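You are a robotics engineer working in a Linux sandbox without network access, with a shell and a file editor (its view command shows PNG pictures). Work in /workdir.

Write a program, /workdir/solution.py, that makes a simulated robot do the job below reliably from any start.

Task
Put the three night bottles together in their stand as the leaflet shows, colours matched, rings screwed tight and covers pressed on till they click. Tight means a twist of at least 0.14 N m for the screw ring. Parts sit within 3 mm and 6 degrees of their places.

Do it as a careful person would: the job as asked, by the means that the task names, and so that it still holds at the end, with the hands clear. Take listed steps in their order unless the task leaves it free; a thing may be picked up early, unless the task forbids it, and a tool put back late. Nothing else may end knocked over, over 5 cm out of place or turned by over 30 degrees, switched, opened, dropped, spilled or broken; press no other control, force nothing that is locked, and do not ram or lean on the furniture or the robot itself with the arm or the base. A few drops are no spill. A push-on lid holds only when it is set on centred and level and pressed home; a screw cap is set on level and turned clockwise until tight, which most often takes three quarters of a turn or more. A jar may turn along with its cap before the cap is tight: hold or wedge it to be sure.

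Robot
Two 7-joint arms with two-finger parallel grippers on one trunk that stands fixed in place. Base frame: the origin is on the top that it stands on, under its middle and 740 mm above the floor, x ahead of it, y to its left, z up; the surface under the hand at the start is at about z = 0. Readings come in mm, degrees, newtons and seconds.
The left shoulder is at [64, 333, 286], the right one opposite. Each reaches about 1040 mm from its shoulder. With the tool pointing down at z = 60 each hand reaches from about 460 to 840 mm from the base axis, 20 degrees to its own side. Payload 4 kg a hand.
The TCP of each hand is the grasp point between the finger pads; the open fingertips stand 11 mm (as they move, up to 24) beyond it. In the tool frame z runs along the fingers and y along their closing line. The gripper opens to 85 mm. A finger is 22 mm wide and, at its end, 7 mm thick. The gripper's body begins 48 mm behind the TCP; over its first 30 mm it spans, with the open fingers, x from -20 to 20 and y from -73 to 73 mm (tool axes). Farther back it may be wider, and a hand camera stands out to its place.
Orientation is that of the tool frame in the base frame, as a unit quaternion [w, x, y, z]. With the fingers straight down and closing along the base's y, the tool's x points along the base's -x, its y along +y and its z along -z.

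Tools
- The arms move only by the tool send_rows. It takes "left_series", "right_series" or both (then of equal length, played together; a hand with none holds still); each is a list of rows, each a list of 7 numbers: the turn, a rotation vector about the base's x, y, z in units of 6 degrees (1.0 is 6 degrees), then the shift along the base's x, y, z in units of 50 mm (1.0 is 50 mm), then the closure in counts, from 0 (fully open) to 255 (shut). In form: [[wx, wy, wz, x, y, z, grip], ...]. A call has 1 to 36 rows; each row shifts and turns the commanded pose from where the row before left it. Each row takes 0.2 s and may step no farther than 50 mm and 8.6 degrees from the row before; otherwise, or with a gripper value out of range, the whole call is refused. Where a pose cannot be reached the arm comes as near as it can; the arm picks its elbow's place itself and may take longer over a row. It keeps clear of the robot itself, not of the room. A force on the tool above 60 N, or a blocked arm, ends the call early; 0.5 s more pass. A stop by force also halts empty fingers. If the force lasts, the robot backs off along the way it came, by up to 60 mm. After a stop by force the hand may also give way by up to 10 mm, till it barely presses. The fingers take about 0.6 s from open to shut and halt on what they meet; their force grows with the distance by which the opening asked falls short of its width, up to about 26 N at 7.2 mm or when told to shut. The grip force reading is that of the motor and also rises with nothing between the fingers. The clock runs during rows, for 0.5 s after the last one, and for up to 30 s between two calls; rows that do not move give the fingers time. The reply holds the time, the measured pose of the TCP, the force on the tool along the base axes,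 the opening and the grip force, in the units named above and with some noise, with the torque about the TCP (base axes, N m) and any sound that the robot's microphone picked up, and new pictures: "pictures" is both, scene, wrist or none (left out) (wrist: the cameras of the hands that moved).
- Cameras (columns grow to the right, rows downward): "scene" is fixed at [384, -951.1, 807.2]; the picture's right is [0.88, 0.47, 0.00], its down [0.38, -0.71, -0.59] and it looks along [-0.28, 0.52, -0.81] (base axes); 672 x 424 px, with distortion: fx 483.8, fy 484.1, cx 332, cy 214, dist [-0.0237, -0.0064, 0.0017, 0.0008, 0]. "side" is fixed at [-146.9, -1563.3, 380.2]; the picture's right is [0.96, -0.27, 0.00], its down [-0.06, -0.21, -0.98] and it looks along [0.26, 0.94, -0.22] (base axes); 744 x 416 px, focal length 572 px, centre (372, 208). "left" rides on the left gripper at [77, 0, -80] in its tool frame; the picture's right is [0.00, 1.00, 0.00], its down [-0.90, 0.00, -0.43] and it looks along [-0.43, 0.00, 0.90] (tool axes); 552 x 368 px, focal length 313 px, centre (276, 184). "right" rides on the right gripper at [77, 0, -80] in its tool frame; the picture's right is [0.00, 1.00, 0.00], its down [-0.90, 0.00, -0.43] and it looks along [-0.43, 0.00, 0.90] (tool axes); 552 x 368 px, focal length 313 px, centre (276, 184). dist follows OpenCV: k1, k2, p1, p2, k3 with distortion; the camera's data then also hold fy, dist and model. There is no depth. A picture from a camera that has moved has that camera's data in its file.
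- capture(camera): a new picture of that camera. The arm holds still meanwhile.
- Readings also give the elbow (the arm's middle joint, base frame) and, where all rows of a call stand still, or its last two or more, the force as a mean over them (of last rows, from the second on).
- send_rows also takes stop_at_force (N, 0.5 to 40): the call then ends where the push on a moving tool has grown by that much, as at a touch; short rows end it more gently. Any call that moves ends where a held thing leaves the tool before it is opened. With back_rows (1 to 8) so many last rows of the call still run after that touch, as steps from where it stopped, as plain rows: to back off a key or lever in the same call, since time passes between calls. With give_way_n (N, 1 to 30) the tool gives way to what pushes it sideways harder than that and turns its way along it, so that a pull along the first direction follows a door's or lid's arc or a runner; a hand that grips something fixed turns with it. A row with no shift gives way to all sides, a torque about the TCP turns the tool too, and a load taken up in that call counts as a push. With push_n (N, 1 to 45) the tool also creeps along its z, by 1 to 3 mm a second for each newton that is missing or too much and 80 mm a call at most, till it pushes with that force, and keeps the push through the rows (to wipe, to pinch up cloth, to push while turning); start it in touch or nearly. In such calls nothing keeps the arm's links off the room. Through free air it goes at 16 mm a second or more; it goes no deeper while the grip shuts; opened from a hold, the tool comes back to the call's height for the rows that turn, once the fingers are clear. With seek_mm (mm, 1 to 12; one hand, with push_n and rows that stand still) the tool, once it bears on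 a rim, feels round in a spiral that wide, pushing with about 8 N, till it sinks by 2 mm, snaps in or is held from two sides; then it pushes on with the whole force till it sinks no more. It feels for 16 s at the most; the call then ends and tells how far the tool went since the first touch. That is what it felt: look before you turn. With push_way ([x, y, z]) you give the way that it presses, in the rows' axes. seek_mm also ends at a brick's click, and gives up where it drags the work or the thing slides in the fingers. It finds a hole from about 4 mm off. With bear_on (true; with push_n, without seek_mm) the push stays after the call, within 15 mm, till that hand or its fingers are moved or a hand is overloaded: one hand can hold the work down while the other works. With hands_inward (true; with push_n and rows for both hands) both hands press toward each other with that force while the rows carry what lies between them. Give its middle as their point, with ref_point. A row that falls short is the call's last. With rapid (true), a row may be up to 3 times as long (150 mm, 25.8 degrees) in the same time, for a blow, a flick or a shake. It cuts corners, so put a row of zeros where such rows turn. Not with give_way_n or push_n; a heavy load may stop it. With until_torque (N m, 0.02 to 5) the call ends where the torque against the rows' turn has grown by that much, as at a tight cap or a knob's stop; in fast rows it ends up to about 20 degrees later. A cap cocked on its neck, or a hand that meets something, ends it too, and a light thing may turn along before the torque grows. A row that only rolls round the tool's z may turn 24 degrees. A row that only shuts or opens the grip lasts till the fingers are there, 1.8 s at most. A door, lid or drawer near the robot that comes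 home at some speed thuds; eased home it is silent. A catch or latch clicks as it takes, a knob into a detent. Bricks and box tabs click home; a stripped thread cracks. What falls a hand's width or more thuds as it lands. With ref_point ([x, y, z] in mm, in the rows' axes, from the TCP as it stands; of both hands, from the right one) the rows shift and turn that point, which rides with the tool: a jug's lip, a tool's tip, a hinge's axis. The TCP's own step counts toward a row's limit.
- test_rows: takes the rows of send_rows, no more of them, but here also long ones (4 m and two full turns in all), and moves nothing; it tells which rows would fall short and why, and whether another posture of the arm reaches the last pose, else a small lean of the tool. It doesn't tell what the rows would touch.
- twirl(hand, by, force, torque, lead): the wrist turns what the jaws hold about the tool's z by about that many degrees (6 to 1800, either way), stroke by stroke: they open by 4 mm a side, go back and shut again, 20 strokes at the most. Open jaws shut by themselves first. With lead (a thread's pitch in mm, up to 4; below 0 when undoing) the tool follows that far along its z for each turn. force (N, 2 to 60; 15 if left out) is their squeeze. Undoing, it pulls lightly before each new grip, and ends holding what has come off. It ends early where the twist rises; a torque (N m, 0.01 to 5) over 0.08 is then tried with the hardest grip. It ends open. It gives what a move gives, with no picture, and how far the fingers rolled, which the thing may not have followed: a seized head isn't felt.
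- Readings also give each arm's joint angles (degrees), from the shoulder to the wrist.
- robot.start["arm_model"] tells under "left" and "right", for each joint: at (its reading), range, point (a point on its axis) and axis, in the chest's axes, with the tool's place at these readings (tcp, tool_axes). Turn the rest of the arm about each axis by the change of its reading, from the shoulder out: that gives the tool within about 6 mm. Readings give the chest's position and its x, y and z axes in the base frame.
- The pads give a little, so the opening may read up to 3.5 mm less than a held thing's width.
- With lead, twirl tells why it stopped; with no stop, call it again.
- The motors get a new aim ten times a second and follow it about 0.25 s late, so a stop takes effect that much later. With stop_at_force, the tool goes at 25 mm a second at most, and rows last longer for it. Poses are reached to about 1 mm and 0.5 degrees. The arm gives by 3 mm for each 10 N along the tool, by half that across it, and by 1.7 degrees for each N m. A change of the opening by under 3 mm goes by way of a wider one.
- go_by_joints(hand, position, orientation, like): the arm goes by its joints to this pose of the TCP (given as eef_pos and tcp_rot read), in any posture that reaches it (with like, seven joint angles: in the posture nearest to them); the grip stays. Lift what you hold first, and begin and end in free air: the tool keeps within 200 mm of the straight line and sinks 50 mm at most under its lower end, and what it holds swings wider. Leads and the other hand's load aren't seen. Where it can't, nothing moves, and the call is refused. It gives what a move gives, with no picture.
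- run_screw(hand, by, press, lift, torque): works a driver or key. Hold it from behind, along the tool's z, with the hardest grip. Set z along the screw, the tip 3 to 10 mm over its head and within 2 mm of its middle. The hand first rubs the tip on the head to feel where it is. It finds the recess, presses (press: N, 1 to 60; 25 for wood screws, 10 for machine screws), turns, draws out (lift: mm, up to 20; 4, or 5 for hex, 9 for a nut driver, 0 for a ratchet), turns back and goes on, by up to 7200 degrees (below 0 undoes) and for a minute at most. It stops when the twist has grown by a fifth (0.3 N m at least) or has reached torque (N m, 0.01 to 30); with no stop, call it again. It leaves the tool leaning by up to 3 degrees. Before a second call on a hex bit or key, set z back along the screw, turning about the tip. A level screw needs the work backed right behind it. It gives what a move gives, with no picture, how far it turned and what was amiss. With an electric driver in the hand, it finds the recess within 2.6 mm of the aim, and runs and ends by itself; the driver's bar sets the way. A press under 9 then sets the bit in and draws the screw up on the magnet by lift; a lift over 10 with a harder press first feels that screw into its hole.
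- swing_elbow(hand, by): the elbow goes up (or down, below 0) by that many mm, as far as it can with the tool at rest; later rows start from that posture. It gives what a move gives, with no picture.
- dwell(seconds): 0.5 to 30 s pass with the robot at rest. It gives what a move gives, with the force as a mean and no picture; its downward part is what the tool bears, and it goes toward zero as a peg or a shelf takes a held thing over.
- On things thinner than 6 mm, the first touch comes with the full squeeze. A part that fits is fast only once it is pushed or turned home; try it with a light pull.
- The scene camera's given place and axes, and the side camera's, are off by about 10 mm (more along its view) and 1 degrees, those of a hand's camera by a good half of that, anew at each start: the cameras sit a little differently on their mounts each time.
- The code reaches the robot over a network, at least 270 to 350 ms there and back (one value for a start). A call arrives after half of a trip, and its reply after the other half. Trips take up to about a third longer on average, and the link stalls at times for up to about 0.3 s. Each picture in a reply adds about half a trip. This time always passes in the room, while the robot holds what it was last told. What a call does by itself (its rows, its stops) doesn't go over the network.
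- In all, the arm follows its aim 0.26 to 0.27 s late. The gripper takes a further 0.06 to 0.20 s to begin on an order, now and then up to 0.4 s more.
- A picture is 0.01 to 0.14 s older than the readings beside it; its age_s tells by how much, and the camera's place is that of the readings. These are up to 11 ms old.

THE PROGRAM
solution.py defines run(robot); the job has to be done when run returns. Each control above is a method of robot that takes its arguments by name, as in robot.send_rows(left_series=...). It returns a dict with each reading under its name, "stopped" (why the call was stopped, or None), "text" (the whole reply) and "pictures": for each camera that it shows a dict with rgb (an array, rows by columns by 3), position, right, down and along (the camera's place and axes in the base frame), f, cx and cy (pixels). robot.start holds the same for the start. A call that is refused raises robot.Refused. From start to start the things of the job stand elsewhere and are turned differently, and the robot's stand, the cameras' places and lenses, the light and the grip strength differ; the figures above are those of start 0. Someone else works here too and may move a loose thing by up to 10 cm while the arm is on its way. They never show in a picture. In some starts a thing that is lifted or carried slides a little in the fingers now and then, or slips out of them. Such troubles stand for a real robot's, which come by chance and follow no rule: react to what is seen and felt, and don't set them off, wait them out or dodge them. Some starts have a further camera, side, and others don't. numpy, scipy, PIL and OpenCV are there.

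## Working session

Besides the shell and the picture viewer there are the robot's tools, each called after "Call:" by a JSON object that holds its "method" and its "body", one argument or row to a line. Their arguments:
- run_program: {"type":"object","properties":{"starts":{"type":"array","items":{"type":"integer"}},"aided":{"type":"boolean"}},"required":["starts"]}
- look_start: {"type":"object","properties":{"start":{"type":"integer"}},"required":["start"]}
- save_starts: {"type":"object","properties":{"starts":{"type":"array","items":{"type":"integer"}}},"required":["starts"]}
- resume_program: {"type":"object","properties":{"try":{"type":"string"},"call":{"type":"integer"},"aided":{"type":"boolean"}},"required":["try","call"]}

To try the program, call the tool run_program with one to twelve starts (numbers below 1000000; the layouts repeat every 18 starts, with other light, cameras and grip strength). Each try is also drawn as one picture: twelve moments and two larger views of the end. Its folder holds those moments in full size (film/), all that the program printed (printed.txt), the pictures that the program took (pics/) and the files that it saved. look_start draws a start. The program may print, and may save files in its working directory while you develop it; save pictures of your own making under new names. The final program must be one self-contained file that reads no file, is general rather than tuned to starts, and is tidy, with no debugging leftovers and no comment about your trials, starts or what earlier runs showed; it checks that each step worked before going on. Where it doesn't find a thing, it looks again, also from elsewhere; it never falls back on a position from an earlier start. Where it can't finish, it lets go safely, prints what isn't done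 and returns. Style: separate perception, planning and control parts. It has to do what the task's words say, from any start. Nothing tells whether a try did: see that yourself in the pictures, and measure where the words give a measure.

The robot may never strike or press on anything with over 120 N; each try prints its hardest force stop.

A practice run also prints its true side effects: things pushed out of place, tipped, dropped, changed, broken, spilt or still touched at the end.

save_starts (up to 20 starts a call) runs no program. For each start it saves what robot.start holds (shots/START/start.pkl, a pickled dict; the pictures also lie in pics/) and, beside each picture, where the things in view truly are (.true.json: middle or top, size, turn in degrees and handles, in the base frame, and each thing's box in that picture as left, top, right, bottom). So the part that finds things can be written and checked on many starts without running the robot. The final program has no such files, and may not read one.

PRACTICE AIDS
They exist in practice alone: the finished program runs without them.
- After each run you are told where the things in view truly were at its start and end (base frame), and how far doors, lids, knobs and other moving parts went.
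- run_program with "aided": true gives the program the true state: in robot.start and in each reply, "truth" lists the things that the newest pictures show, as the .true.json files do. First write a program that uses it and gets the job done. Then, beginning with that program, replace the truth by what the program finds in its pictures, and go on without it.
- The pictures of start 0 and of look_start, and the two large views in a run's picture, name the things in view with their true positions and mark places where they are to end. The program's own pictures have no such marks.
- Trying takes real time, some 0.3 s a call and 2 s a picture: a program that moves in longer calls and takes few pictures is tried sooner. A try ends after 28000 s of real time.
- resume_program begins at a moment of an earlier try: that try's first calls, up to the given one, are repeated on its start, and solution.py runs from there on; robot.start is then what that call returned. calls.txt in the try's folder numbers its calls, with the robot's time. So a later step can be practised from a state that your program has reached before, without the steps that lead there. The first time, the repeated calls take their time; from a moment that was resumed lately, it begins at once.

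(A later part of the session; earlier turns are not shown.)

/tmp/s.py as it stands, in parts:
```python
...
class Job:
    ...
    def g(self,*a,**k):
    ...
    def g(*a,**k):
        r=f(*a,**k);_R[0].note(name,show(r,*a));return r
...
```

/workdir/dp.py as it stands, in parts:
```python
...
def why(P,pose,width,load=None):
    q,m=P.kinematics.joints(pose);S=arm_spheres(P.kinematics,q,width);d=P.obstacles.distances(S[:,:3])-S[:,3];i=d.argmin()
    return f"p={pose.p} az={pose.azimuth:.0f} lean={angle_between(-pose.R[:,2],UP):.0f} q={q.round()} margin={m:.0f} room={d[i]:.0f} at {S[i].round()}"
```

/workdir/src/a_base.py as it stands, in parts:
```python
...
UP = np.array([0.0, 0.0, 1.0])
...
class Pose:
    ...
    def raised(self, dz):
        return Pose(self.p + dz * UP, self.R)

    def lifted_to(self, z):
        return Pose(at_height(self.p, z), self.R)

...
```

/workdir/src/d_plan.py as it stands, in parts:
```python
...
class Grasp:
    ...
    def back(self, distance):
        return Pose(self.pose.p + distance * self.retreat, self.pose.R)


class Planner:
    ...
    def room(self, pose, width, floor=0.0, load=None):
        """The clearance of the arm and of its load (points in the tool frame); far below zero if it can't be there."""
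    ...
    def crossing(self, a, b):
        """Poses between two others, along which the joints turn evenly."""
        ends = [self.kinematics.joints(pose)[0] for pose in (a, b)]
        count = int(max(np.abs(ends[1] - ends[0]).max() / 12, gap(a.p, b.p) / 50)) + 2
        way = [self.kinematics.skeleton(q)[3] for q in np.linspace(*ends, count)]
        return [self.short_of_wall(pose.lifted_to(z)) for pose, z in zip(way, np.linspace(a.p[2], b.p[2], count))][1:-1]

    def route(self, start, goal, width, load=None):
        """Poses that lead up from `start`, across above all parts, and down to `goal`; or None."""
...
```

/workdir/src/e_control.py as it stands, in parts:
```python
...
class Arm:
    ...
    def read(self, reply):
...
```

```bash
cd /workdir; cat build.py devtail.py inject.py t_mc.py ed.py nt.sh
```

```text
"""build.py [dev] : concatenates src into solution.py; dev appends the logging tail."""
import glob,sys
s=''.join(open(f).read() for f in sorted(glob.glob('/workdir/src/*.py')))
if 'dev' in sys.argv: s+="\n\n"+open('/workdir/devtail.py').read()+''.join(f"{a}\n" for a in sys.argv[2:])
open('/workdir/solution.py','w').write(s);compile(s,'solution.py','exec');print(len(s.splitlines()),'lines')
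import sys,time,traceback
sys.path.insert(0,'/workdir')
from devrobot import Logged
np.set_printoptions(precision=1,suppress=True,linewidth=170)
_R=[None]
import ctypes
cv2.setNumThreads(1)
    for _n in('scipy_openblas_set_num_threads64_','scipy_openblas_set_num_threads','openblas_set_num_threads'):
        if hasattr(ctypes.CDLL(_l),_n):getattr(ctypes.CDLL(_l),_n)(1)
def _truth(part):
    names={'bottle':'night bottle','vent':'vent tube','teat':'silicone teat','ring':'screw ring','cover':'teat cover'}
    T=[t for t in _R[0].last.get('truth',[]) if t['name']==names[part.shape.name]]
    if not T:return ''
    t=min(T,key=lambda t:np.linalg.norm(part.middle-t['centre']));return f"err={part.middle-t['centre']} tilt={part.tilt:.1f}/{t['tilt']}"
def _wrap(cls,name,after=None):
    if not hasattr(cls,name):return
    f=getattr(cls,name)
    def g(self,*a,**k):
        rb=_R[0];old=rb.tag
        if cls is Job:rb.tag=name
        if name=='advance':rb.note('=====',STEPS[self.bench.progress(a[0])].name,a[0])
        try:r=f(self,*a,**k)
        except Trouble as e:
            if not getattr(e,'seen',0):rb.note('TROUBLE',name,e);e.seen=1
            raise
        finally:rb.tag=old
        if after:rb.note(name,after(self,r,*a))
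        return r
    setattr(cls,name,g)
for _n in('set_up','advance','look_closely','pick','place','hover','screw','click','inspect','empty_hand','find_stand_again','withdraw'):_wrap(Job,_n)
_wrap(Job,'survey',lambda j,r,*a:f"missing {[(s.name,c) for s,c in j.missing()]} leaflet {j.bench.leaflet} spots {len(j.bench.bare_spots)} shift {j.arm.eye.shift}")
_wrap(Job,'hunt',lambda j,r,*a:[f"{p} {p.middle} {p.tilt:.0f}" for p in j.bench.loose if p.tilt>3])
_wrap(Job,'examine',lambda j,r,p,v:f"{r} {p} {_truth(p)}")
_wrap(Job,'measure_held',lambda j,r:f"{j.held.middle} {_truth(r[1])}")
_wrap(Job,'measure_goal',lambda j,r,*a:r)
_wrap(Job,'lower',lambda j,r,f:f"{r} dz={j.arm.pose.p[2]-j.seated.p[2]:.1f}")
_wrap(Job,'confirm',lambda j,r,p,*a:[_truth(q) for q in j.bench.loose if gap(q.middle,p.middle)<30])
_wrap(Job,'review',lambda j,r,c:(len(j.bench.stacks[c]),[f'{q} {q.pose.p} {q.tilt:.0f} '+_truth(q) for q in j.bench.loose if j.bench.on_stand(q.middle)]))
_wrap(Job,'sunk_to',lambda j,r,p,l:f"{r} {_truth(p)}")
_wrap(Job,'plan_grasp',lambda j,r,p,f:r and f"direct={r.direct} low={r.seat.low} az={r.pose.azimuth:.0f} lean={angle_between(-r.pose.R[:,2],UP):.0f} slant={angle_between(-r.pose.R[:,2],p.axis):.0f}")
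def _fn(name,show):
    f=globals()[name]
    def g(*a,**k):
        r=f(*a,**k);_R[0].note(name,show(r,*a));return r
    globals()[name]=g
_fn('follow',lambda r,t,*a:f"sup={r[1]:.2f} d={r[0].p-t.pose.p} turn={angle_between(r[0].R[:,2],t.axis):.1f}")
_fn('pin_down',lambda r,*a:f"{r[0]:.2f} {r[1] and (r[1].middle,round(r[1].tilt))}")
_ff=Job.run
def run(robot):
    rb=_R[0]=robot if 'tag' in vars(robot) else Logged(robot)
    try:
        j=Job(rb);_R.append(j);j.run()
    except Exception:
        rb.note(traceback.format_exc());print('CRASH',traceback.format_exc()[-420:])
    finally:
        rb.save();print('sim',round(rb.last['time']),'calls',len(rb.log),'real',round(time.time()-rb.t0),'MB',__import__('resource').getrusage(0).ru_maxrss//1024)
_S=-1
def _drop(j,what):
    a=j.arm;_R[0].note('INJECT drop',what,j.held,a.pose.p);a.move(a.width+14,a.width+14);a.move(SHUT);raise Trouble('the held thing left the tool')
_travel=Job.travel;_lower=Job.lower;_confirm=Job.confirm
def _due(j,kind):
    if j.held is None:return None
    for i,f in enumerate(PLAN):
        if f[0]==kind and f[1]==j.held.shape.name and f[2]==sum(p.shape is j.held.shape for p in j.bench.placed):return PLAN.pop(i)
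def travel(j,goal,opening=None):
    f=_R[0].tag=='hover' and _due(j,'carry')
    if f:
        way=[j.arm.aim]+j.way_to(goal);d=np.cumsum([0]+[np.linalg.norm(a.p-b.p) for a,b in zip(way,way[1:])]);t=f[3]*d[-1];i=int(np.searchsorted(d,t));u=(t-d[i-1])/(d[i]-d[i-1])
        j.arm.move(*way[1:i],Pose(way[i-1].p*(1-u)+way[i].p*u,turn(u*turn_between(way[i-1].R,way[i].R))@way[i-1].R),step=28.);_drop(j,f)
    _travel(j,goal,opening)
def lower(j,foot):
    f=_due(j,'hover')
    if f:j.arm.move(Pose(j.arm.aim.p+[f[3],0,0],j.arm.aim.R));_drop(j,f)
    f=_due(j,'askew')
    if f:
        _R[0].note('INJECT',f);j.seated=Pose(j.seated.p+[0,f[3],0],j.seated.R);j.arm.touch(j.seated.raised(20),j.seated.raised(-2.5));return True
    return _lower(j,foot)
def confirm(j,part,colour,clicked):
    _confirm(j,part,colour,clicked)
    if PROBE and sum(p.shape is part.shape for p in j.bench.placed)==1:
        _R[0].tag='probe';_R[0].note('PROBE',part.shape.name,colour);j.look_from(j.planner().viewpoints(at_height(part.middle,110),230,3))
Job.travel,Job.lower,Job.confirm=travel,lower,confirm
PLAN,PROBE=[],False
_run=run
def run(robot):
    global PLAN,PROBE,_S
    import pickle,glob
    for f in glob.glob('/workdir/shots/*/start.pkl'):
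        if np.allclose(pickle.load(open(f,'rb'))['pictures']['scene']['position'],robot.start['pictures']['scene']['position']):_S=int(f.split('/')[-2])
    PLAN=list(PLANS.get(_S,[]));PROBE=_S in PROBES;print('plan',_S,PLAN);_run(robot)
"""Monte Carlo of the planner on fallen parts."""
from dp import *
import sys,replay
def real_bench(run):
    f=f'view/bench_{run}.pkl'
    if not os.path.exists(f):
        n=[e['n'] for e in log(run) if e['tag']=='look_closely'][0];j,G=replay.replay(run,n);b=j.bench
        pickle.dump((b.leaflet,b.bare_spots,b.stand.colours,b.stand.pose.p,b.stand.pose.R,[(p.shape.name,p.colour,p.pose.p) for p in b.loose]),open(f,'wb'))
    lf,sp,cs,p,R,lo=pickle.load(open(f,'rb'));B=Bench(Stand(cs,Pose(p,R)),[[64,333,0],[64,-333,0]]);B.leaflet,B.bare_spots=lf,sp
    N={s.name:s for s in STEPS};B.loose=[Part(N[n],c,standing(p)) for n,c,p in lo];B.note_rack();return B
rng=np.random.default_rng(int(sys.argv[1]));N=int(sys.argv[2])
for name in sys.argv[3:]:
  flip=name.endswith('!');sh=[s for s in STEPS if s.name==name.strip('!')][0];out=[];t0=time.time()
  while len(out)<N:
    k=int(rng.choice([3,4,7,10]));B=real_bench(f'021_start{k}');K,q=arms_of(k);ci=rng.integers(3);c=B.stand.colours[ci]
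    for s,cc in product(STEPS,B.stand.colours):
        p=[p for p in B.loose if p.kind==(s,OWN_COLOUR.get(s,cc))][0];B.loose.remove(p)
        if (s,cc)==(sh,c):break
        B.stacks[cc].append(p.at(standing(B.foot_for(s,cc))))
    foot=B.foot_for(sh,c);near=[p for p in B.placed if gap(p.middle,foot)<15 and p.shape is not BOTTLE];PL=lambda but=():Planner(K[0],surroundings(B,K,q,but))
    xy=np.array([rng.uniform(70,420),B.stand.middle[1]+(1 if k==7 else 1)*(rng.uniform(0,420) if sh in(BOTTLE,VENT) else rng.uniform(-420,60)),0])
    part=p.at(standing(xy+[0,0,sh.height],-UP)) if flip else come_to_rest(p.at(standing(xy,heading(rng.uniform(0,360)))),0.)
    if PL().obstacles.distances(part.skin).min()<1 or not B.within_reach(part.middle[None])[0]:continue
    s='';cur=Pose(np.array([300,xy[1],330.]),tool_axes(0,8))
    for _ in range(5):
        g=PL(near).grasp(part,foot)
        if g is None:s+=f'N({part.middle[0]:.0f},{part.middle[1]-B.stand.middle[1]:.0f},room{PL().obstacles.distances(part.skin).min():.0f})';break
        if not PL().route(cur,g.back(55).raised(90),60):s+='R';break
        held=part.at(g.pose.inner(part.pose))
        if g.direct:
            pose,m=PL(near).placing(g.pose,part,foot,g.seat.opening);clear=max([foot[2]+sh.height]+[o.skin[:,2].max() for o in B.placed])+6-foot[2]
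            s+=f'D{pose.lean:.0f}' if PL().route(g.pose.raised(15),pose.raised(clear),g.seat.width,held.skin) else f'r{pose.lean:.0f}';break
        w=3*np.minimum(PL().obstacles.distances(B.bare_spots+30*UP),130)+1000-np.linalg.norm(B.bare_spots-g.pose.p,axis=1)
        pose=PL(near).resting(g.pose.raised(15),held,g.seat.opening,B.bare_spots[peaks(w,B.bare_spots,70,0,7)],foot)
        if pose is None:s+='X';break
        h=held.at(pose.outer(held.pose));part=come_to_rest(h,0.);s+=f'u{h.tilt:.0f}/{pose.lean:.0f}' if part.tilt<3 else 'l';cur=pose.raised(60)
    out.append(s)
  print(name,round((time.time()-t0)/N),'s:',*out,flush=True)
def ed(name,*pairs):
    import glob
    p=glob.glob(f'/workdir/src/{name}*.py')[0];s=open(p).read()
    for a,b in zip(pairs[::2],pairs[1::2]):
        assert s.count(a)==1,(s.count(a),a);s=s.replace(a,b)
    open(p,'w').write(s)
def between(name,first,last,new):
    import glob
    p=glob.glob(f'/workdir/src/{name}*.py')[0];s=open(p).read()
    assert s.count(first)==1,first;i=s.index(first);j=s.index(last,i+1);open(p,'w').write(s[:i]+new+s[j:])
#!/bin/bash
# nt.sh run from-pattern count [skip] : the notes of a trace, compactly
awk '/^[0-9]/{n=$1} /^   #/{sub(/^   # /,"");print n,$0}' runs/$1/trace.txt | sed -n "/$2/,\$p" | grep -E "INJECT|TROUBLE|review|hunt|plan_grasp|examine|survey missing \[\(|empty_hand|resting" | grep -v "review (., \[\])" | sed -e 's/ leaflet.*//; s/  */ /g; s/\[ /[/g; s/plan_grasp direct=/G /' | cut -c1-125 | tail -n +${4:-1} | head -$3
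```

```bash
cd /workdir; cat devrobot.py dp.py; cat t_plan.py; ls runs | tail -20; ls; df -h . | tail -1
```

```text
"""Development wrapper: logs every call with its readings and truth."""
import cv2,pickle,time,numpy as np
class Logged:
    def __init__(s,robot):
        s._r=robot;s.start=robot.start;s.Refused=robot.Refused;s.log=[];s.tag='start';s.t0=time.time();s.last=robot.start
        s._keep('start',{},robot.start);s.f=open('trace.txt','w')
    def _keep(s,name,kw,r):
        d={k:v for k,v in r.items() if k!='pictures'}
        d['cams']={k:{a:(b if a!='rgb' else cv2.imencode('.png',np.asarray(b))[1]) for a,b in v.items()} for k,v in r.get('pictures',{}).items()}
        s.log.append(dict(n=len(s.log),name=name,kw=kw,reply=d,tag=s.tag,real=time.time()-s.t0));s.last=r
    def note(s,*a):
        print('   #',*a,file=s.f,flush=True)
    def __getattr__(s,name):
        def call(**kw):
            try:r=getattr(s._r,name)(**kw)
            except s.Refused as e:
                s.note('REFUSED',name,e);raise
            if name=='capture':r={**{k:v for k,v in s.last.items() if k not in('text','stopped')},**r}
            s._keep(name,kw,r)
            if name=='capture':
                print(f"{len(s.log)-1} pic {s.tag}",file=s.f,flush=True);return r
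            side=kw.get('hand') or kw.get('camera') or ('left' if 'left_series' in kw else 'right')
            if side not in('left','right'):side='right'
            opt={k:v for k,v in kw.items() if not k.endswith('series') and k not in('hand','position','orientation','like','camera','push_way')}
            ex=[l for l in r['text'].split('\n') if l and not l.startswith(('left_','right_','time:','chest','pictures','stopped in')) and 'joints allow' not in l]
            print(f"{len(s.log)-1} [{r['time']:.0f}s/{time.time()-s.t0:.0f}] {s.tag} {name[:4]} {opt or ''} p={r[side+'_eef_pos']} F={r[side+'_wrist_force']} w={r[side+'_width']} q3={r[side+'_joint angles'][2]} {(r['stopped'] or '')[:75]} {' | '.join(ex)[:300]}",file=s.f,flush=True)
            return r
        return call
    def save(s):
        pickle.dump(s.log,open('log.pkl','wb'))
"""Planner harness: benches from the saved truths."""
from dv import *
import json
def start_of(k):return pickle.load(open(f'/workdir/shots/{k}/start.pkl','rb'))
def things_of(k):
    T={}
    for f in glob.glob(f'/workdir/shots/{k}/pics/*.true.json'):
        for t in json.load(open(f))['things']:T[t['name'],tuple(t['centre'])]=t
    return list(T.values())
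def bench_of(k,leaflet=None):
    T=things_of(k);s=[t for t in T if 'stand' in t['name']][0]
    B=Bench(Stand(COLOURS,Pose(np.array([*s['centre'][:2],32.]),turn([0,0,s['yaw']]))),[[64,333,0],[64,-333,0]]);n={}
    for t in T:
        if t['name'] in SH:
            sh=SH[t['name']];i=n[sh]=n.get(sh,-1)+1;B.loose.append(Part(sh,OWN_COLOUR.get(sh,COLOURS[i]),standing([*t['centre'][:2],SUPPLY_LEVEL[sh]])))
    B.note_rack();B.leaflet=leaflet;return B
def arms_of(k):
    st=start_of(k);K=[Kinematics(st,s) for s in(('left','right') if k%18==7 else('right','left'))]
    y=1.7*K[1].shoulder[1];q=K[1].joints(Pose(np.array([300,y,330.]),tool_axes(K[1].outward([300,y]),8)))[0];return K,q
def why(P,pose,width,load=None):
    q,m=P.kinematics.joints(pose);S=arm_spheres(P.kinematics,q,width);d=P.obstacles.distances(S[:,:3])-S[:,3];i=d.argmin()
    return f"p={pose.p} az={pose.azimuth:.0f} lean={angle_between(-pose.R[:,2],UP):.0f} q={q.round()} margin={m:.0f} room={d[i]:.0f} at {S[i].round()}"
from dp import *
import sys
# nominal sequence through the planner in every layout
for k in map(int,sys.argv[1:]):
    B=bench_of(k);K,q=arms_of(k);y=B.stand.middle[1]
    B.leaflet=[np.array([300.,y-420,0]),np.array([330.,y+40,0])]
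    if len(B.loose)<15:print(k,'only',len(B.loose));continue
    cur=Pose(np.array([300,y+300,330.]),tool_axes(0,8));out=[];t0=time.time()
    near=lambda pt:[p for p in B.placed if gap(p.middle,pt)<15 and p.shape is not BOTTLE]
    PL=lambda but=():Planner(K[0],surroundings(B,K,q,but))
    for sh,c in product(STEPS,COLOURS):
        part=[p for p in B.loose if (p.shape,p.colour)==(sh,OWN_COLOUR.get(sh,c))][0];foot=B.foot_for(sh,c)
        g=PL([part,*near(foot)]).grasp(part,foot)
        if g is None or not g.direct:out.append(f'NOGRASP {sh.name}');break
        r1=PL().route(cur,g.back(55).raised(90),60);B.loose.remove(part);held=part.at(g.pose.inner(part.pose))
        pose,m=PL(near(foot)).placing(g.pose,part,foot,g.seat.opening)
        clear=max([foot[2]+sh.height]+[o.skin[:,2].max() for o in B.placed])+6-foot[2]
        r2=PL().route(g.pose.raised(15),pose.raised(clear),g.seat.width,held.skin)
        part.pose=standing(foot);B.stacks[c].append(part);cur=pose.raised(55);s=''
        if sh is RING:run=PL([part,*near(foot)]).stroke(part);s=f's{run[0]-run[-1]:.0f}'
        out.append(f"{sh.name[0]}{angle_between(-g.pose.R[:,2],UP):.0f}/{m:.0f}/{r1 and round(r1[0].p[2])}/{r2 and round(r2[0].p[2])}{s}")
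    print(k,*out,round(time.time()-t0))
018_start2
018_start7
019_start0
019_start7
020_start0
020_start1
020_start11
020_start13
020_start2
020_start5
020_start7
020_start8
021_start1
021_start10
021_start11
021_start3
021_start4
021_start6
021_start7
021_start9
__pycache__
build.py
devlib.py
devrobot.py
devtail.py
dl.py
dp.py
dv.py
ed.py
geo.py
inject.py
kin.py
mont.py
nt.sh
pics
replay.py
runs
shots
solution.py
src
start0
t_acc.py
t_cal.py
t_cal2.py
t_cmd.py
t_col.py
t_cov.py
t_elb.py
t_fall.py
t_find.py
t_fs.py
t_hand.py
t_kin.py
t_low.py
t_mask.py
t_mc.py
t_mem.py
t_noise.py
t_ov.py
t_plan.py
t_prof.py
t_rev.py
t_rev2.py
t_route.py
t_screw.py
t_slide.py
t_teat.py
t_teat2.py
t_tune.py
t_tune2.py
t_w.py
t_x.py
tr.sh
view
/dev/vda        252G  4.5G   77G   6% /
```

```bash
cd /workdir; cat src/c_see.py
```

```text
# ======================================================================================
# Perception: cameras and pictures
# ======================================================================================

GREEN_SIGN = {"yellow": 1, "teal": 1, "red": -1, "purple": -1}
DIRECTIONS = 8
ALL_HEIGHTS = (-np.inf, np.inf)


class Eye:
    """A hand camera: how it sits on the hand, the mix of its channels that cancels grey and wood,
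    and how warm and bright white looks to it."""

    def __init__(self, picture, tool):
        self.mount = tool.inner(self.stated_pose(picture))
        self.shift, self.twist = np.zeros(3), np.eye(3)
        self.green = np.array([-0.357, 0.812, -0.462])
        self.white_warmth, self.white_brightness = 0.0, 700.0
        self.balance(picture)

    @staticmethod
    def stated_pose(picture):
        u, _, v = np.linalg.svd(np.column_stack([picture["right"], picture["down"], picture["along"]]))
        return Pose(np.array(picture["position"], float), u @ v)

    def balance(self, picture):
        pixels = cv2.resize(np.asarray(picture["rgb"]), None, fx=0.25, fy=0.25, interpolation=cv2.INTER_AREA)
        pixels = pixels.reshape(-1, 3).astype(float)
        pixels = pixels[(pixels.max(axis=1) > 50) & (pixels.max(axis=1) < 245)]
        pixels /= pixels.sum(axis=1, keepdims=True)
        for width in (0.02, 0.015, 0.01, 0.01, 0.01):
            weights = np.exp(-(pixels @ self.green / width) ** 2)
            scatter = (pixels * weights[:, None]).T @ pixels + 0.2 * (np.eye(3) - np.outer(self.green, self.green))
            green = np.linalg.eigh(scatter)[1][:, 0]
            self.green = green * np.sign(green[1])

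    def take_white(self, view, points):
        x, y = np.rint(view.project(points[view.shows(points)])).astype(int).T
        self.white_warmth, self.white_brightness = np.median(view.warmth[y, x]), np.median(view.brightness[y, x])


class View:
    """One picture of a hand camera; `held` is the part in the fingers, once it has been measured."""

    def __init__(self, picture, eye, width):
        self.eye, self.width, self.stated, self.held = eye, width, Eye.stated_pose(picture), None
        R = self.stated.R @ eye.mount.R.T
        self.tool = Pose(self.stated.p - R @ eye.mount.p, R)
        self.focal = np.array([picture["f"], picture.get("fy", picture["f"])], float)
        self.centre = np.array([picture["cx"], picture["cy"]], float) - 0.5
        self.distortion = np.array(picture.get("dist", np.zeros(5)), float)
        self.rgb = cv2.GaussianBlur(np.asarray(picture["rgb"], np.float32), (0, 0), 0.7)
        self.size = np.array(self.rgb.shape[1::-1])
        self.green = cv2.GaussianBlur(self.rgb @ eye.green.astype(np.float32), (0, 0), 0.5)
        self.brightness = self.rgb.sum(axis=2) + 25
        self.warmth = (self.rgb[..., 0] - self.rgb[..., 2]) / self.brightness

    @property
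    def camera(self):
        return self.stated.outer(Pose(self.eye.shift, self.eye.twist))

    def project(self, points):
        local = self.camera.to_local(points)
        depth = np.maximum(local[..., 2], 1.0)
        x, y = np.clip(local[..., 0] / depth, -1.6, 1.6), np.clip(local[..., 1] / depth, -1.6, 1.6)
        k1, k2, p1, p2, k3 = self.distortion
        r2 = x * x + y * y
        scale = 1 + r2 * (k1 + r2 * (k2 + r2 * k3))
        bent = [x * scale + 2 * p1 * x * y + p2 * (r2 + 2 * x * x), y * scale + p1 * (r2 + 2 * y * y) + 2 * p2 * x * y]
        return np.stack(bent, axis=-1) * self.focal + self.centre

    def on_level(self, pixels, z):
        """The points at height z that these pixels show."""
        flat = cv2.undistortPoints(((pixels - self.centre) / self.focal).reshape(-1, 1, 2), np.eye(3), self.distortion)
        rays = np.column_stack([flat[:, 0], np.ones(len(flat))]) @ self.camera.R.T
        return self.camera.p + rays * ((z - self.camera.p[2]) / np.minimum(rays[:, 2], -1e-3))[:, None]

    def shows(self, points, border=3):
        """Which points are in the picture and not behind the fingers."""
        pixels = self.project(points)
        seen = np.all((pixels > border) & (pixels < self.size - 1 - border), axis=-1)
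        origin, tip, half = self.tool.to_local(self.camera.p), finger_reach(self.width), self.width / 2
        rays = self.tool.to_local(points) - origin
        rays[np.abs(rays) < 1e-6] = 1e-6
        for low, high in (((-12, half + 0.3, tip - 38), (12, half + 9, tip + 1)),
                          ((-15, half + 6, -60), (15, half + 22, tip - 16)),
                          ((-21, half + 2, -75), (21, 76, tip - 33))):
            for side in (1, -1):
                a, b = (np.multiply(low, (1, side, 1)) - origin) / rays, (np.multiply(high, (1, side, 1)) - origin) / rays
                enter, leave = np.minimum(a, b).max(axis=-1), np.maximum(a, b).min(axis=-1)
                seen &= ~((enter < leave) & (enter < 1) & (leave > 0))
        return seen

    def mask(self, colour, known=(), thin=False):
        """The pixels that have a colour, less those where known parts of that colour are.

        Before the stand and the bottles, only the creamy white of a teat counts as white.
        With `thin`, local contrast is raised first, for lines that the lens has washed out.
        """
        warmth, green = self.warmth - self.eye.white_warmth, self.green / self.brightness
        if thin:
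            warmth, green = (3.5 * layer - 2.5 * cv2.blur(layer, (9, 9)) for layer in (warmth, green))
        plain = (np.abs(green) < 0.02) & (self.brightness > 0.3 * self.eye.white_brightness)
        mask = {"yellow": (green > 0.022 + 0.05 * warmth) & (warmth > 0.04),
                "teal": (green > 0.028) & (warmth < -0.05),
                "red": (green < -0.028) & (warmth > 0.03),
                "purple": (green < -0.032) & (warmth <= 0.03),
                "white": plain & (warmth > -0.018) & (warmth < 0.065),
                "wood": plain & (warmth > 0.09)}[colour].astype(np.uint8)
        for part in known:
            if part.colour == colour:
                mask[self.outline(part.skin)] = 0
            elif colour == "white" and part.shape in (BOTTLE, WELL):
                spread = 2.0 if part.shape is WELL else 1.0
                mask[self.outline(part.middle + spread * (part.skin - part.middle)) & (warmth < 0.011)] = 0
        return mask

    def outline(self, points):
        """The pixels that the hull of some points covers, with a narrow border."""
        hull = cv2.convexHull(np.rint(self.project(points)).astype(np.int32))
        canvas = cv2.fillConvexPoly(np.zeros(self.size[::-1], np.uint8), hull, 1)
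        return cv2.polylines(canvas, [hull], True, 1, 5).astype(bool)

    @cached_property
    def edge_maps(self):
        """Edge strength near each pixel by direction: plain edges first, then those of green against magenta."""
        dx, dy = (cv2.Sobel(np.dstack([self.rgb, self.green]), -1, *order) / 8 for order in ((1, 0), (0, 1)))
        plain, signed = [], []
        for angle in np.arange(DIRECTIONS) * np.pi / DIRECTIONS:
            slope = np.float32(np.cos(angle)) * dx + np.float32(np.sin(angle)) * dy
            plain.append(plain_strength(slope[..., :3]))
            signed.append(slope[..., 3])
        maps = plain + [colour_strength(-s) for s in signed] + [colour_strength(s) for s in signed]
        return np.stack([cv2.blur(cv2.dilate((255 * m).astype(np.uint8), np.ones((3, 3))), (3, 3)) for m in maps])


def plain_strength(slope):
    size = np.sum(slope * slope, axis=-1)
    return size / (size + 7.0 ** 2)


def colour_strength(slope):
    size = np.maximum(slope, 0) ** 2
    return size / (size + 2.2 ** 2)


# ======================================================================================
# Perception: fitting shapes to edges
# ======================================================================================

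@dataclass
class Contour:
    """Points on the edges of a thing as a view should show them."""
    points: np.ndarray   # in the base frame
    pixels: np.ndarray
    normals: np.ndarray  # across the edge in the picture, outward
    pulls: np.ndarray    # pixels along the normal for each mm that the point moves
    signs: np.ndarray    # the sign of the green channel inside the edge; 0 for a plain edge

    def __len__(self):
        return len(self.points)


def edges_of(shape, eye, spacing):
    """The edges of a shape seen from `eye`, all in its own frame: points, outward directions, and
    which of them part the shape's colour from what lies behind it."""
    distance, bearing = max(np.hypot(eye[0], eye[1]), 1e-6), np.arctan2(eye[1], eye[0])
    rows = []
    for i, ((r, z), side, normal) in enumerate(zip(shape.section, shape.sides, shape.normals)):
        banded = shape.band is not None and i == shape.band[0]
        if abs(normal[0]) > 1e-6 and r + side[0] / 2 > 0.1:
            cosine = (r - normal[1] * (eye[2] - z) / normal[0]) / distance
            if abs(cosine) < 1 and normal[0] > 0:
                count = int(np.ceil(np.hypot(*side) * distance / np.linalg.norm(eye) / spacing))
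                along = np.repeat((np.arange(count) + 0.5) / count, 2)
                angles = np.tile([1.0, -1.0], count) * np.arccos(cosine)
                rows.append(np.column_stack([r + along * side[0], z + along * side[1], angles, np.tile(
                    [*normal, side[0], 0, side[1], banded, 0], (2 * count, 1))]))
        if r < 0.1:
            continue
        count = int(np.ceil(2 * np.pi * r / spacing))
        angles = (np.arange(count) + 0.5) * 2 * np.pi / count
        before = shape.normals[i - 1]
        faces = [n[0] * (distance * np.cos(angles) - r) + n[1] * (eye[2] - z) > 0 for n in (before, normal)]
        painted = shape.band is not None and i in shape.band
        if painted:
            keep, outward = faces[0], (0, -1 if banded else 1)
        elif i in shape.creases:
            keep, outward = faces[0] | faces[1], before + normal
        elif before[0] * normal[1] - before[1] * normal[0] > 0:
            keep, outward = faces[0] ^ faces[1], before + normal
        else:
            continue
        rows.append(np.column_stack([np.tile([r, z], (count, 1)), angles, np.tile([*outward, 0, 1, 0, painted], (count, 1)),
                                     faces[0] & faces[1]])[keep])
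    r, z, angles, out_r, out_z, run_r, run_round, run_z, painted, inner = np.vstack(rows).T
    radial = np.column_stack([np.cos(angles + bearing), np.sin(angles + bearing), np.zeros(len(r))])
    points = r[:, None] * radial + z[:, None] * UP
    sight = unit(eye - points)
    tangents = run_r[:, None] * radial + run_round[:, None] * np.cross(UP, radial) + run_z[:, None] * UP
    across = unit(np.cross(tangents, sight))
    across *= np.sign(np.sum(across * (out_r[:, None] * radial + out_z[:, None] * UP), axis=1))[:, None]
    steps = np.arange(1.0, np.hypot(2 * shape.radius, shape.height), 1.5)[:, None, None]
    visible = ~shape.contains(points + steps * sight).any(axis=0)
    if shape.band is None:
        painted = ~shape.contains(points - steps * sight).any(axis=0) & (inner == 0)
    if shape.frosted:
        painted &= np.arange(len(points)) % 4 < 2
    return points[visible], across[visible], painted.astype(bool)[visible]


def contour_of(thing, view, heights=ALL_HEIGHTS):
    """The contour of a part or of the stand in a view, as far as it lies between two heights."""
    camera, found = view.camera, []
    for part in thing.pieces():
        spacing = 3.0 * max(np.linalg.norm(part.middle - camera.p), 60) / view.focal[0]
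        points, across, painted = edges_of(part.shape, part.pose.to_local(camera.p), spacing)
        found.append((part.pose.to_base(points), across @ part.pose.R.T, painted * GREEN_SIGN.get(part.colour, 0)))
    points, across, signs = (np.concatenate(column) for column in zip(*found))
    keep = view.shows(points) & (points[:, 2] > heights[0]) & (points[:, 2] < heights[1])
    if view.held is not None:
        keep &= ~view.held.hides(points, camera.p)
    points, across, signs = points[keep], across[keep], signs[keep]
    pixels = view.project(points)
    tangents = unit(view.project(points + 0.1 * unit(np.cross(across, points - camera.p))) - pixels)
    step = (view.project(points + 0.1 * across) - pixels) / 0.1
    step -= tangents * np.sum(step * tangents, axis=1, keepdims=True)
    return Contour(points, pixels, unit(step), across * np.linalg.norm(step, axis=1, keepdims=True), signs)


def measure(contour, view, reach):
    """For each point of a contour: how many pixels out its edge lies, and how clear that edge is."""
    offsets = np.arange(-2 * reach - 1.5, 2 * reach + 1.6, 0.5)
    at = (contour.pixels[:, None] + offsets[:, None] * contour.normals[:, None]).astype(np.float32)
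    rgb, green = (cv2.remap(image, at[..., 0], at[..., 1], cv2.INTER_LINEAR, borderMode=cv2.BORDER_REPLICATE)
                  for image in (view.rgb, view.green))
    plain, coloured = rgb[:, 2:] - rgb[:, :-2], (green[:, :-2] - green[:, 2:]) * contour.signs[:, None]
    is_plain = contour.signs[:, None] == 0
    slope = np.where(is_plain, np.linalg.norm(plain, axis=2), coloured)
    strength = np.where(is_plain, plain_strength(plain), colour_strength(coloured))[:, 1:-1]
    before, here, after, offsets = slope[:, :-2], slope[:, 1:-1], slope[:, 2:], offsets[2:-2]
    merit = ((here >= before) & (here > after)) * strength * np.sqrt(np.abs(here)) * np.exp(-0.5 * (offsets / reach) ** 2)
    pick = np.arange(len(contour)), merit.argmax(axis=1)
    fine = 0.25 * (after[pick] - before[pick]) / np.maximum(2 * here[pick] - before[pick] - after[pick], 1e-6)
    return offsets[pick[1]] + np.clip(fine, -0.25, 0.25), strength[pick] * (merit[pick] > 0)


@dataclass
class Freedom:
    """How far a thing may be from where it is taken to be, as shifts along and turns about `axes`,
    and the heights between which it can be seen."""
    shift: tuple
    twist: tuple = (0, 0, 0)
    axes: np.ndarray = field(default_factory=lambda: np.eye(3))
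    heights: tuple = ALL_HEIGHTS

    @property
    def spread(self):
        return np.array([*self.shift, *self.twist], float)


def levers(points, pulls, pivot, axes):
    """Pixels along the normals for each mm of shift and each degree of turn about the pivot."""
    return np.hstack([pulls @ axes, np.radians(np.cross(points - pivot, pulls)) @ axes])


def displace(thing, change, axes):
    pose = thing.pose.turned(axes @ change[3:], thing.middle)
    thing.pose = Pose(pose.p + axes @ change[:3], pose.R)


def refine(things, views, freedoms, reaches=(3, 2, 1.3, 1, 1), calibrate=False):
    """Move the things, and with `calibrate` the camera on its mount, till their edges meet those in the views."""
    spread = np.concatenate([f.spread for f in freedoms] + [np.array([6, 6, 6, 1, 1, 1]) * calibrate])
    total, eye = np.zeros(len(spread)), views[0].eye
    for reach in reaches:
        blocks = []
        for (i, thing), view in product(enumerate(things), views):
            contour = contour_of(thing, view, freedoms[i].heights)
            if len(contour) < 6:
                continue
            offsets, clarity = measure(contour, view, reach)
            rows = np.zeros((len(contour), len(spread)))
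            rows[:, 6 * i:6 * i + 6] = levers(contour.points, contour.pulls, thing.middle, freedoms[i].axes)
            rows[:, -6:] = -levers(contour.points, contour.pulls, view.camera.p, view.camera.R)
            blocks.append((rows * spread, offsets, clarity * np.where(contour.signs == 0, 0.5, 1.0)))
        if not blocks:
            return
        rows, offsets, clarity = (np.concatenate(column) for column in zip(*blocks))
        step = np.zeros(len(spread))
        for scale in (reach, 0.7 * reach, 0.5 * reach):
            weights = clarity / (1 + ((offsets - rows @ step) / scale) ** 2) ** 2
            step = np.linalg.solve((rows.T * weights) @ rows + np.eye(len(spread)), rows.T @ (weights * offsets) - total)
        total += step
        change = (step * spread).reshape(-1, 6)
        for thing, freedom, part in zip(things, freedoms, change):
            displace(thing, part, freedom.axes)
        eye.shift, eye.twist = eye.shift + eye.twist @ change[-1, :3], eye.twist @ turn(change[-1, 3:])


def support(thing, views, heights=ALL_HEIGHTS):
    """The share of a thing's outline that the views confirm, from 0 to 1."""
    votes, count = 0.0, 0.0
    for view in views:
        contour = contour_of(thing, view, heights)
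        if len(contour) >= 6:
            offsets, clarity = measure(contour, view, 1.0)
            weights = np.where(contour.signs == 0, 0.3 if contour.signs.any() else 1.0, 1.0)
            votes += np.sum(weights * clarity * np.exp(-(offsets / 1.2) ** 4))
            count += weights.sum()
    return votes / count if count > 6 else 0.0


def guesses(thing, view, freedom, count):
    """The likeliest changes of a thing's pose within its freedom, by the edges in one view."""
    contour = contour_of(thing, view, freedom.heights)
    if len(contour) < 6:
        return []
    changes = (2 * qmc.Halton(6, scramble=False).random(4000) - 1) * freedom.spread
    changes[0] = 0
    every = slice(None, None, max(1, len(contour) // 100))
    points, pixels, normals, signs = (a[every] for a in (contour.points, contour.pixels, contour.normals, contour.signs))
    motions = [np.tile(axis, (len(points), 1)) for axis in freedom.axes.T]
    motions += [np.radians(np.cross(axis, points - thing.middle)) for axis in freedom.axes.T]
    flow = np.stack([view.project(points + motion) - pixels for motion in motions])
    at = np.clip(np.rint(pixels + np.tensordot(changes, flow, 1)).astype(int), 0, view.size - 1)
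    inward = normals * np.where(signs == 0, 1, signs)[:, None]
    direction = np.rint(np.arctan2(inward[:, 1], inward[:, 0]) * DIRECTIONS / np.pi).astype(int)
    layer = np.where(signs == 0, direction % DIRECTIONS, DIRECTIONS + direction % (2 * DIRECTIONS))
    scores = view.edge_maps[layer, at[..., 1], at[..., 0]] @ np.where(signs == 0, 0.4, 1.0)
    best = []
    for _ in range(count):
        i = scores.argmax()
        best.append(changes[i])
        scores[np.abs(at - at[i]).mean(axis=(1, 2)) < 2.0] = -1
    return best


def track(thing, views, freedom, tries=3):
    """Fit a thing near where it is taken to be; gives its best pose and that pose's support."""
    results = []
    for change in [np.zeros(6)] + guesses(thing, views[-1], freedom, tries):
        trial = copy(thing)
        displace(trial, change, freedom.axes)
        refine([trial], views, [freedom])
        results.append((trial.pose, support(trial, views, freedom.heights)))
    return max(results, key=lambda result: result[1])


def follow(thing, views, usual, utmost):
    """Fit a thing within its usual freedom, or within its utmost where that fits clearly better."""
    near, far = track(thing, views, usual, 1), track(thing, views, utmost, 4)
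    return far if far[1] > near[1] + 0.05 else near
```

```bash
cd /workdir; cat src/c_tfind.py
```

```text
# ======================================================================================
# Perception: finding things
# ======================================================================================

def likeness(shape, middles, axes, view, mask, lowest=0.0):
    """How well a colour mask matches the shape, above `lowest` on its axis, in each of many poses."""
    if len(middles) > 600:
        return np.concatenate([likeness(shape, middles[i:i + 600], axes[i:i + 600], view, mask, lowest)
                               for i in range(0, len(middles), 600)])
    sight = unit(view.camera.p - middles)
    side = unit(np.cross(axes, sight + 1e-6))
    near = np.cross(side, axes)
    soft = cv2.blur(mask.astype(np.float32), (3, 3))

    def share(spots, toward):
        spots = np.column_stack([spots[:, :2], np.maximum(spots[:, 2], lowest - shape.height / 2)])
        at = np.rint(view.project(middles[:, None] + spots @ np.stack([toward, side, axes], axis=1))).astype(int)
        inside = np.all((at >= 0) & (at < view.size), axis=-1)
        at = np.clip(at, 0, view.size - 1)
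        return (soft[at[..., 1], at[..., 0]] * inside).mean(axis=1)

    marks = shape.marks[shape.marks[:, 2] + shape.height / 2 > lowest - 1]
    return share(marks, near) - share(shape.blanks, near * np.sign(np.sum(sight * axes, axis=1, keepdims=True)))


def peaks(scores, points, spacing, least, most):
    """Indices of the best scores, with their points at least `spacing` apart."""
    scores, found = scores.copy(), []
    while len(found) < most and scores.max(initial=least) > least:
        found.append(scores.argmax())
        scores[np.linalg.norm(points - points[found[-1]], axis=1) < spacing] = -1
    return found


def showing(part, views):
    return [view for view in views if view.shows(part.skin).mean() > 0.8]


def credit(part, views, known=(), heights=ALL_HEIGHTS):
    """How sure the views make it that the part is there: by its edges and by its colour, from 0 to 1."""
    lowest = max(heights[0] - part.pose.p[2], 0.0)
    colour = [likeness(part.shape, part.middle[None], part.axis[None], view,
                       view.mask(part.colour, known, part.shape is WELL), lowest)[0] for view in views]
    return np.sqrt(support(part, views, heights) * max(np.mean(colour), 0.0)) if views else 0.0


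def upright_parts(shape, colour, views, level, known=(), heights=ALL_HEIGHTS):
    """Parts of one kind that stand with their foot near a level, as (credit, part) pairs."""
    found, lowest = [], max(heights[0] - level, 0.0)
    painted = level + np.maximum(shape.marks[:, 2] + shape.height / 2, lowest).mean()
    for view in views:
        mask = view.mask(colour, known, shape is WELL)
        size = shape.radius * view.focal[0] / max(view.camera.p[2] - painted, 80)
        stride = max(2, int(size / 10))
        busy = cv2.blur(mask.astype(np.float32), (2 * int(size) + 1,) * 2)[::stride, ::stride]
        pixels = np.argwhere((busy > 0.03) & (busy < 0.97))[:, ::-1] * stride
        if not len(pixels):
            continue
        middles = view.on_level(pixels, painted) + (level + shape.height / 2 - painted) * UP
        scores = likeness(shape, middles, np.tile(UP, (len(middles), 1)), view, mask, lowest)
        for i in peaks(scores, middles, shape.radius, 0.4, 5):
            part = Part(shape, colour, standing(at_height(middles[i], level)))
            if all(gap(part.middle, other.middle) > 8 for sure, other in found if sure > 0.6):
                part.pose = track(part, [view], Freedom((8, 8, 0), heights=heights), 2)[0]
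                seen = showing(part, views)
                if len(seen) > 1:
                    refine([part], seen, [Freedom((3, 3, 2), heights=heights)])
                found.append((credit(part, seen, known, heights), part))
    return found


def find_stand(views):
    """The stand, by the three coloured rims of its wells; None where no view shows them."""
    best, most = None, 0.0
    for view in views:
        rims = [[(sure, part) for sure, part in upright_parts(WELL, colour, [view], STAND_SIZE[2]) if sure > 0.3]
                for colour in COLOURS]
        for trio in product(*rims):
            for first, middle, last in permutations(part for _, part in trio):
                a, b, c = first.pose.p, middle.pose.p, last.pose.p
                sure = sum(sure for sure, _ in trio) - np.linalg.norm(view.project(b) / view.size - 0.5)
                if abs(gap(a, c) / 2 - WELL_SPACING) < 10 and gap((a + c) / 2, b) < 8 and sure > most:
                    pose = Pose((a + b + c) / 3, turn([0, 0, azimuth_of(c - a)]))
                    best, most = Stand((first.colour, middle.colour, last.colour), pose), sure
    return best


def calibrate(stand, views):
    """Find how the camera sits on the hand, from views of the stand from several sides; tells if it worked."""
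    refine([stand], views, [Freedom((5, 5, 0), (0, 0, 2))], reaches=(8, 6, 4, 3, 2, 1.3, 1, 1), calibrate=True)
    top = stand.pose.to_base([(x, y, 0) for x in range(-120, 121, 8) for y in (-41, 41)])
    views[0].eye.take_white(views[0], top)
    return min(support(stand, [view]) for view in views) > 0.45


def fallen_parts(shape, colour, views, known, allowed):
    """Likely poses of a part that may lie any way round, at places that `allowed` accepts; the best first."""
    masks = [cv2.morphologyEx(view.mask(colour, known), cv2.MORPH_OPEN, np.ones((3, 3))) for view in views]
    dice, seeds = np.random.default_rng(0), [np.zeros((0, 3))]
    for view, mask in zip(views, masks):
        pixels = np.argwhere(mask & (cv2.blur(mask.astype(np.float32), (61, 61)) < 0.9))[:, ::-1]
        if len(pixels) > 20:
            seeds.append(view.on_level(dice.choice(pixels, 4000), 10 + 150 * dice.random(4000) ** 3))
    seeds = np.vstack(seeds)
    seeds = seeds[allowed(seeds)]
    if not len(seeds):
        return []

    def rate(middles, axes):
        inside = np.array([view.shows(middles, 25) for view in views])
        scores = np.array([likeness(shape, middles, axes, view, mask) for view, mask in zip(views, masks)])
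        above_ground = middles[:, 2] > shape.height / 2 * np.abs(axes[:, 2]) - 4
        return (scores * inside).sum(axis=0) / (inside.sum(axis=0) + 0.2) * above_ground * allowed(middles)

    axes = unit(dice.normal(size=seeds.shape))
    middles = seeds - axes * dice.choice(shape.marks[:, 2], (len(seeds), 1)) + dice.normal(0, shape.radius / 2, seeds.shape)
    for spread, keep in ((6.0, 60), (4.0, 40), (2.5, 24), (1.5, 16), (1.0, 8)):
        best = peaks(rate(middles, axes), np.hstack([middles, 25 * axes]), 14, 0.15, keep)
        middles, axes = (np.repeat(values[best], 60, axis=0) for values in (middles, axes))
        if not best:
            return []
        jolt = spread * (np.arange(len(axes)) % 60 > 0)[:, None]
        middles = middles + jolt * dice.normal(size=axes.shape)
        axes = unit(axes + 0.035 * jolt * dice.normal(size=axes.shape))
    best = peaks(rate(middles, axes), np.hstack([middles, 25 * axes]), 14, 0.3, 8)
    return [Part(shape, colour, standing(middles[i] - shape.height / 2 * axes[i], axes[i])) for i in best]


def pin_down(guessed, views, known):
    """The best fit to close views that starts from any of these guesses or their reverse: (credit, part)."""
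    results = [(0.0, None)]
    for guess, sign in product(guessed, (1, -1)):
        pivot = guess.middle + guess.shape.marks[:, 2].mean() * guess.axis
        part = Part(guess.shape, guess.colour, standing(pivot + sign * (guess.pose.p - pivot), sign * guess.axis))
        seen = showing(part, views)
        if len(seen) > 1:
            for _ in range(2):
                part.pose = track(part, seen, Freedom((4, 4, 4), (12, 12, 0), part.pose.R), 1)[0]
            results.append((credit(part, seen, known), part))
    return max(results, key=lambda result: result[0])


def leaflet_edge(views, beyond):
    """The right and the left end of the lower edge of the white sheet that stands beyond x = `beyond`, or None."""
    points = []
    for view in views:
        sheet = cv2.morphologyEx(view.mask("white") & (view.brightness > 0.55 * view.eye.white_brightness),
                                 cv2.MORPH_OPEN, np.ones((5, 5)))
        count, labels, stats, _ = cv2.connectedComponentsWithStats(sheet)
        for label in np.flatnonzero(stats[1:, cv2.CC_STAT_AREA] > 1500) + 1:
            ground = view.on_level(np.argwhere(labels == label)[::3, ::-1], 0.0)
            if ground[:, 0].min() > beyond:
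                points.append(ground[ground[:, 0] < ground[:, 0].min() + 200, :2])
    if not points:
        return None
    hull = cv2.approxPolyDP(cv2.convexHull(np.vstack(points).astype(np.float32)), 6.0, True)[:, 0]
    left, right = max(zip(hull, np.roll(hull, -1, axis=0)), key=lambda ends: ends[0][1] - ends[1][1])
    way, offsets = unit(left - right), np.vstack(points) - right
    along = (offsets @ way)[offsets @ [way[1], -way[0]] < 25]
    return [at_height(right + end * way, 0.0) for end in (along.min(), along.max())]
```

```bash
cd /workdir; python3 - <<'E'
s=open('t_mc.py').read()
s=s.replace("if not PL().route(cur,g.back(55).raised(90),60):s+='R';break","""if not PL().route(cur,g.back(55).raised(90),60):
            s+='R';P=PL();goal=g.back(55).raised(90)
            if os.environ.get('WHY'):
                print('start',why(P,cur,60));print('goal ',why(P,goal,60))
                for z in (200,300):
                    a,b=(p_.lifted_to(max(z,p_.p[2])) for p_ in(cur,goal));way=[a,*P.crossing(a,b),b];r=[P.room(w,60) for w in way];print(z,np.round(r),why(P,way[int(np.argmin(r))],60))
            break""").replace("cur=pose.raised(60)","cur=Pose(pose.p-30*pose.R[:,2]+30*UP,pose.R)")
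open('t_mc.py','w').write(s)
E
(WHY=1 timeout 560 python3 t_mc.py 1 10 cover > /tmp/a.txt &  WHY=1 timeout 560 python3 t_mc.py 2 10 ring > /tmp/b.txt; wait); cat /tmp/a.txt /tmp/b.txt
```

```text
start p=[ 253.61 -291.34   77.6 ] az=-60 lean=54 q=[ 80.  49.   0. 114. -27. -38.   9.] margin=30 room=37 at [  81.  204.  395.   54.]
goal  p=[ 270.4  -319.6   176.64] az=18 lean=25 q=[ 61.  65.   0.  26. -25.  93. -80.] margin=6 room=36 at [ 395. -279.  457.   54.]
200 [ 27.   7. -99.   6.  -0.   3.  10.  22.  36.  42.  45. -99.] p=[ 226.95 -364.72  200.  ] az=-54 lean=47 q=[ 77.  37.   0.  95.  34.   2. -66.] margin=-6 room=3 at [ 175. -346.  266.   17.]
300 [ 30.  39.  37.  36.  31.  25.  26. -99. -99. -99. -99.] p=[ 372.97 -299.13  300.  ] az=26 lean=12 q=[ 67.  56.   0.  19.   8.  96. -93.] margin=-1 room=39 at [ 427. -253.  401.   19.]
start p=[ 278.61 -791.16   77.6 ] az=-60 lean=54 q=[-69.  47.  -0. 141.   8. -63.   2.] margin=4 room=32 at [ 305. -752.   93.   15.]
goal  p=[ 295.17 -819.94  176.64] az=-66 lean=25 q=[-65.  60.  -0.  38.  -1. 107.  -1.] margin=10 room=43 at [ 122. -461.  371.   54.]
200 [ 44.  44. -99. -99.  40.  38.  37.  36.  35.  36.  36.  38.  40.  42.] p=[ 276.5  -843.56  200.  ] az=-63 lean=42 q=[-68.  22.  -0. 120.  32.  -4. -26.] margin=-4 room=44 at [  83. -388.  442.   54.]
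300 [ 54. -99.  49.  45.  42.  39.  37.  36.  35.  36.  39. -99. -99. -99.] p=[ 259.96 -845.17  300.  ] az=-65 lean=50 q=[-69.  10.  -0. 120.  40.   0. -35.] margin=-8 room=52 at [  71. -358.  451.   54.]
start p=[ 278.61 -791.16   77.6 ] az=-60 lean=54 q=[-69.  47.  -0. 141.   8. -63.   2.] margin=4 room=32 at [ 305. -752.   93.   15.]
goal  p=[ 295.17 -819.94  176.64] az=-66 lean=25 q=[-65.  60.  -0.  38.  -1. 107.  -1.] margin=10 room=43 at [ 122. -461.  371.   54.]
200 [ 44.  44. -99. -99.  40.  38.  37.  36.  35.  36.  36.  38.  40.  42.] p=[ 276.5  -843.56  200.  ] az=-63 lean=42 q=[-68.  22.  -0. 120.  32.  -4. -26.] margin=-4 room=44 at [  83. -388.  442.   54.]
300 [ 54. -99.  49.  45.  42.  39.  37.  36.  35.  36.  39. -99. -99. -99.] p=[ 259.96 -845.17  300.  ] az=-65 lean=50 q=[-69.  10.  -0. 120.  40.   0. -35.] margin=-8 room=52 at [  71. -358.  451.   54.]
cover 4 s: lu1/-54R u20/46D25 u20/46D25 u8/-58D25 u9/46D25 u1/-54R u20/-58D25 u20/-58D25 u1/-54R u9/46D25
start p=[ 353.68 -756.66   70.08] az=-60 lean=54 q=[-51.  49.  -0. 140.  -8. -63.  -1.] margin=5 room=37 at [ 139. -429.  397.   54.]
goal  p=[ 370.12 -785.32  169.1 ] az=-72 lean=25 q=[-59.  60.  -0.  38.  -6. 106. -14.] margin=11 room=20 at [ 411. -910.  450.   54.]
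200 [ 44.  44. -99. -99.  33.  32.  32.  32.  31.  29.  28.  28.  25.  20.] p=[ 394.7  -785.24  200.  ] az=-61 lean=42 q=[-52.  22.  -0. 119. -36.  -4.  27.] margin=-4 room=43 at [  99. -381.  442.   54.]
300 [ 54. -99.  32.  31.  31.  31.  31.  32.  32.  32.  30.  26. -99. -99.] p=[ 406.38 -769.25  300.  ] az=-56 lean=50 q=[-52.  11.  -0. 119. -25.   0.  18.] margin=-8 room=38 at [ 443. -763.  300.    4.]
start p=[ 178.55 -791.06   74.13] az=-60 lean=54 q=[-92.  49.  -0. 144.  28. -66.   8.] margin=1 room=37 at [  57. -457.  396.   54.]
goal  p=[ 195.12 -819.94  169.1 ] az=-72 lean=25 q=[-74.  53.  -0.  53.   1.  99.   2.] margin=18 room=39 at [  97. -460.  386.   54.]
200 [ 45.  46. -99. -99.  42.  40.  38.  37.  36.  35.  36.  36.  38.] p=[ 120.26 -859.79  200.  ] az=-66 lean=42 q=[-89.  20.  -0. 123.  65. -10. -43.] margin=2 room=45 at [  61. -387.  444.   54.]
300 [ 55.  51.  46.  43.  40.  39.  37.  36.  35.  36. -99.] p=[ 195.12 -819.94  300.  ] az=-72 lean=25 q=[-74.  51.  -0.  34.   1. 120.   2.] margin=-3 room=37 at [  96. -455.  392.   54.]
start p=[ 353.68 -756.66   70.08] az=-60 lean=54 q=[-51.  49.  -0. 140.  -8. -63.  -1.] margin=5 room=37 at [ 139. -429.  397.   54.]
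goal  p=[ 370.12 -785.32  169.1 ] az=-72 lean=25 q=[-59.  60.  -0.  38.  -6. 106. -14.] margin=11 room=20 at [ 411. -910.  450.   54.]
200 [ 44.  44. -99. -99.  33.  32.  32.  32.  31.  29.  28.  28.  25.  20.] p=[ 394.7  -785.24  200.  ] az=-61 lean=42 q=[-52.  22.  -0. 119. -36.  -4.  27.] margin=-4 room=43 at [  99. -381.  442.   54.]
300 [ 54. -99.  32.  31.  31.  31.  31.  32.  32.  32.  30.  26. -99. -99.] p=[ 406.38 -769.25  300.  ] az=-56 lean=50 q=[-52.  11.  -0. 119. -25.   0.  18.] margin=-8 room=38 at [ 443. -763.  300.    4.]
ring 4 s: u13/42D25 u1/-54R D35 u1/-54D25 u24/42D25 u44/46D25 u44/46D25 u44/46D25 lu12/-54R u1/-54R
```

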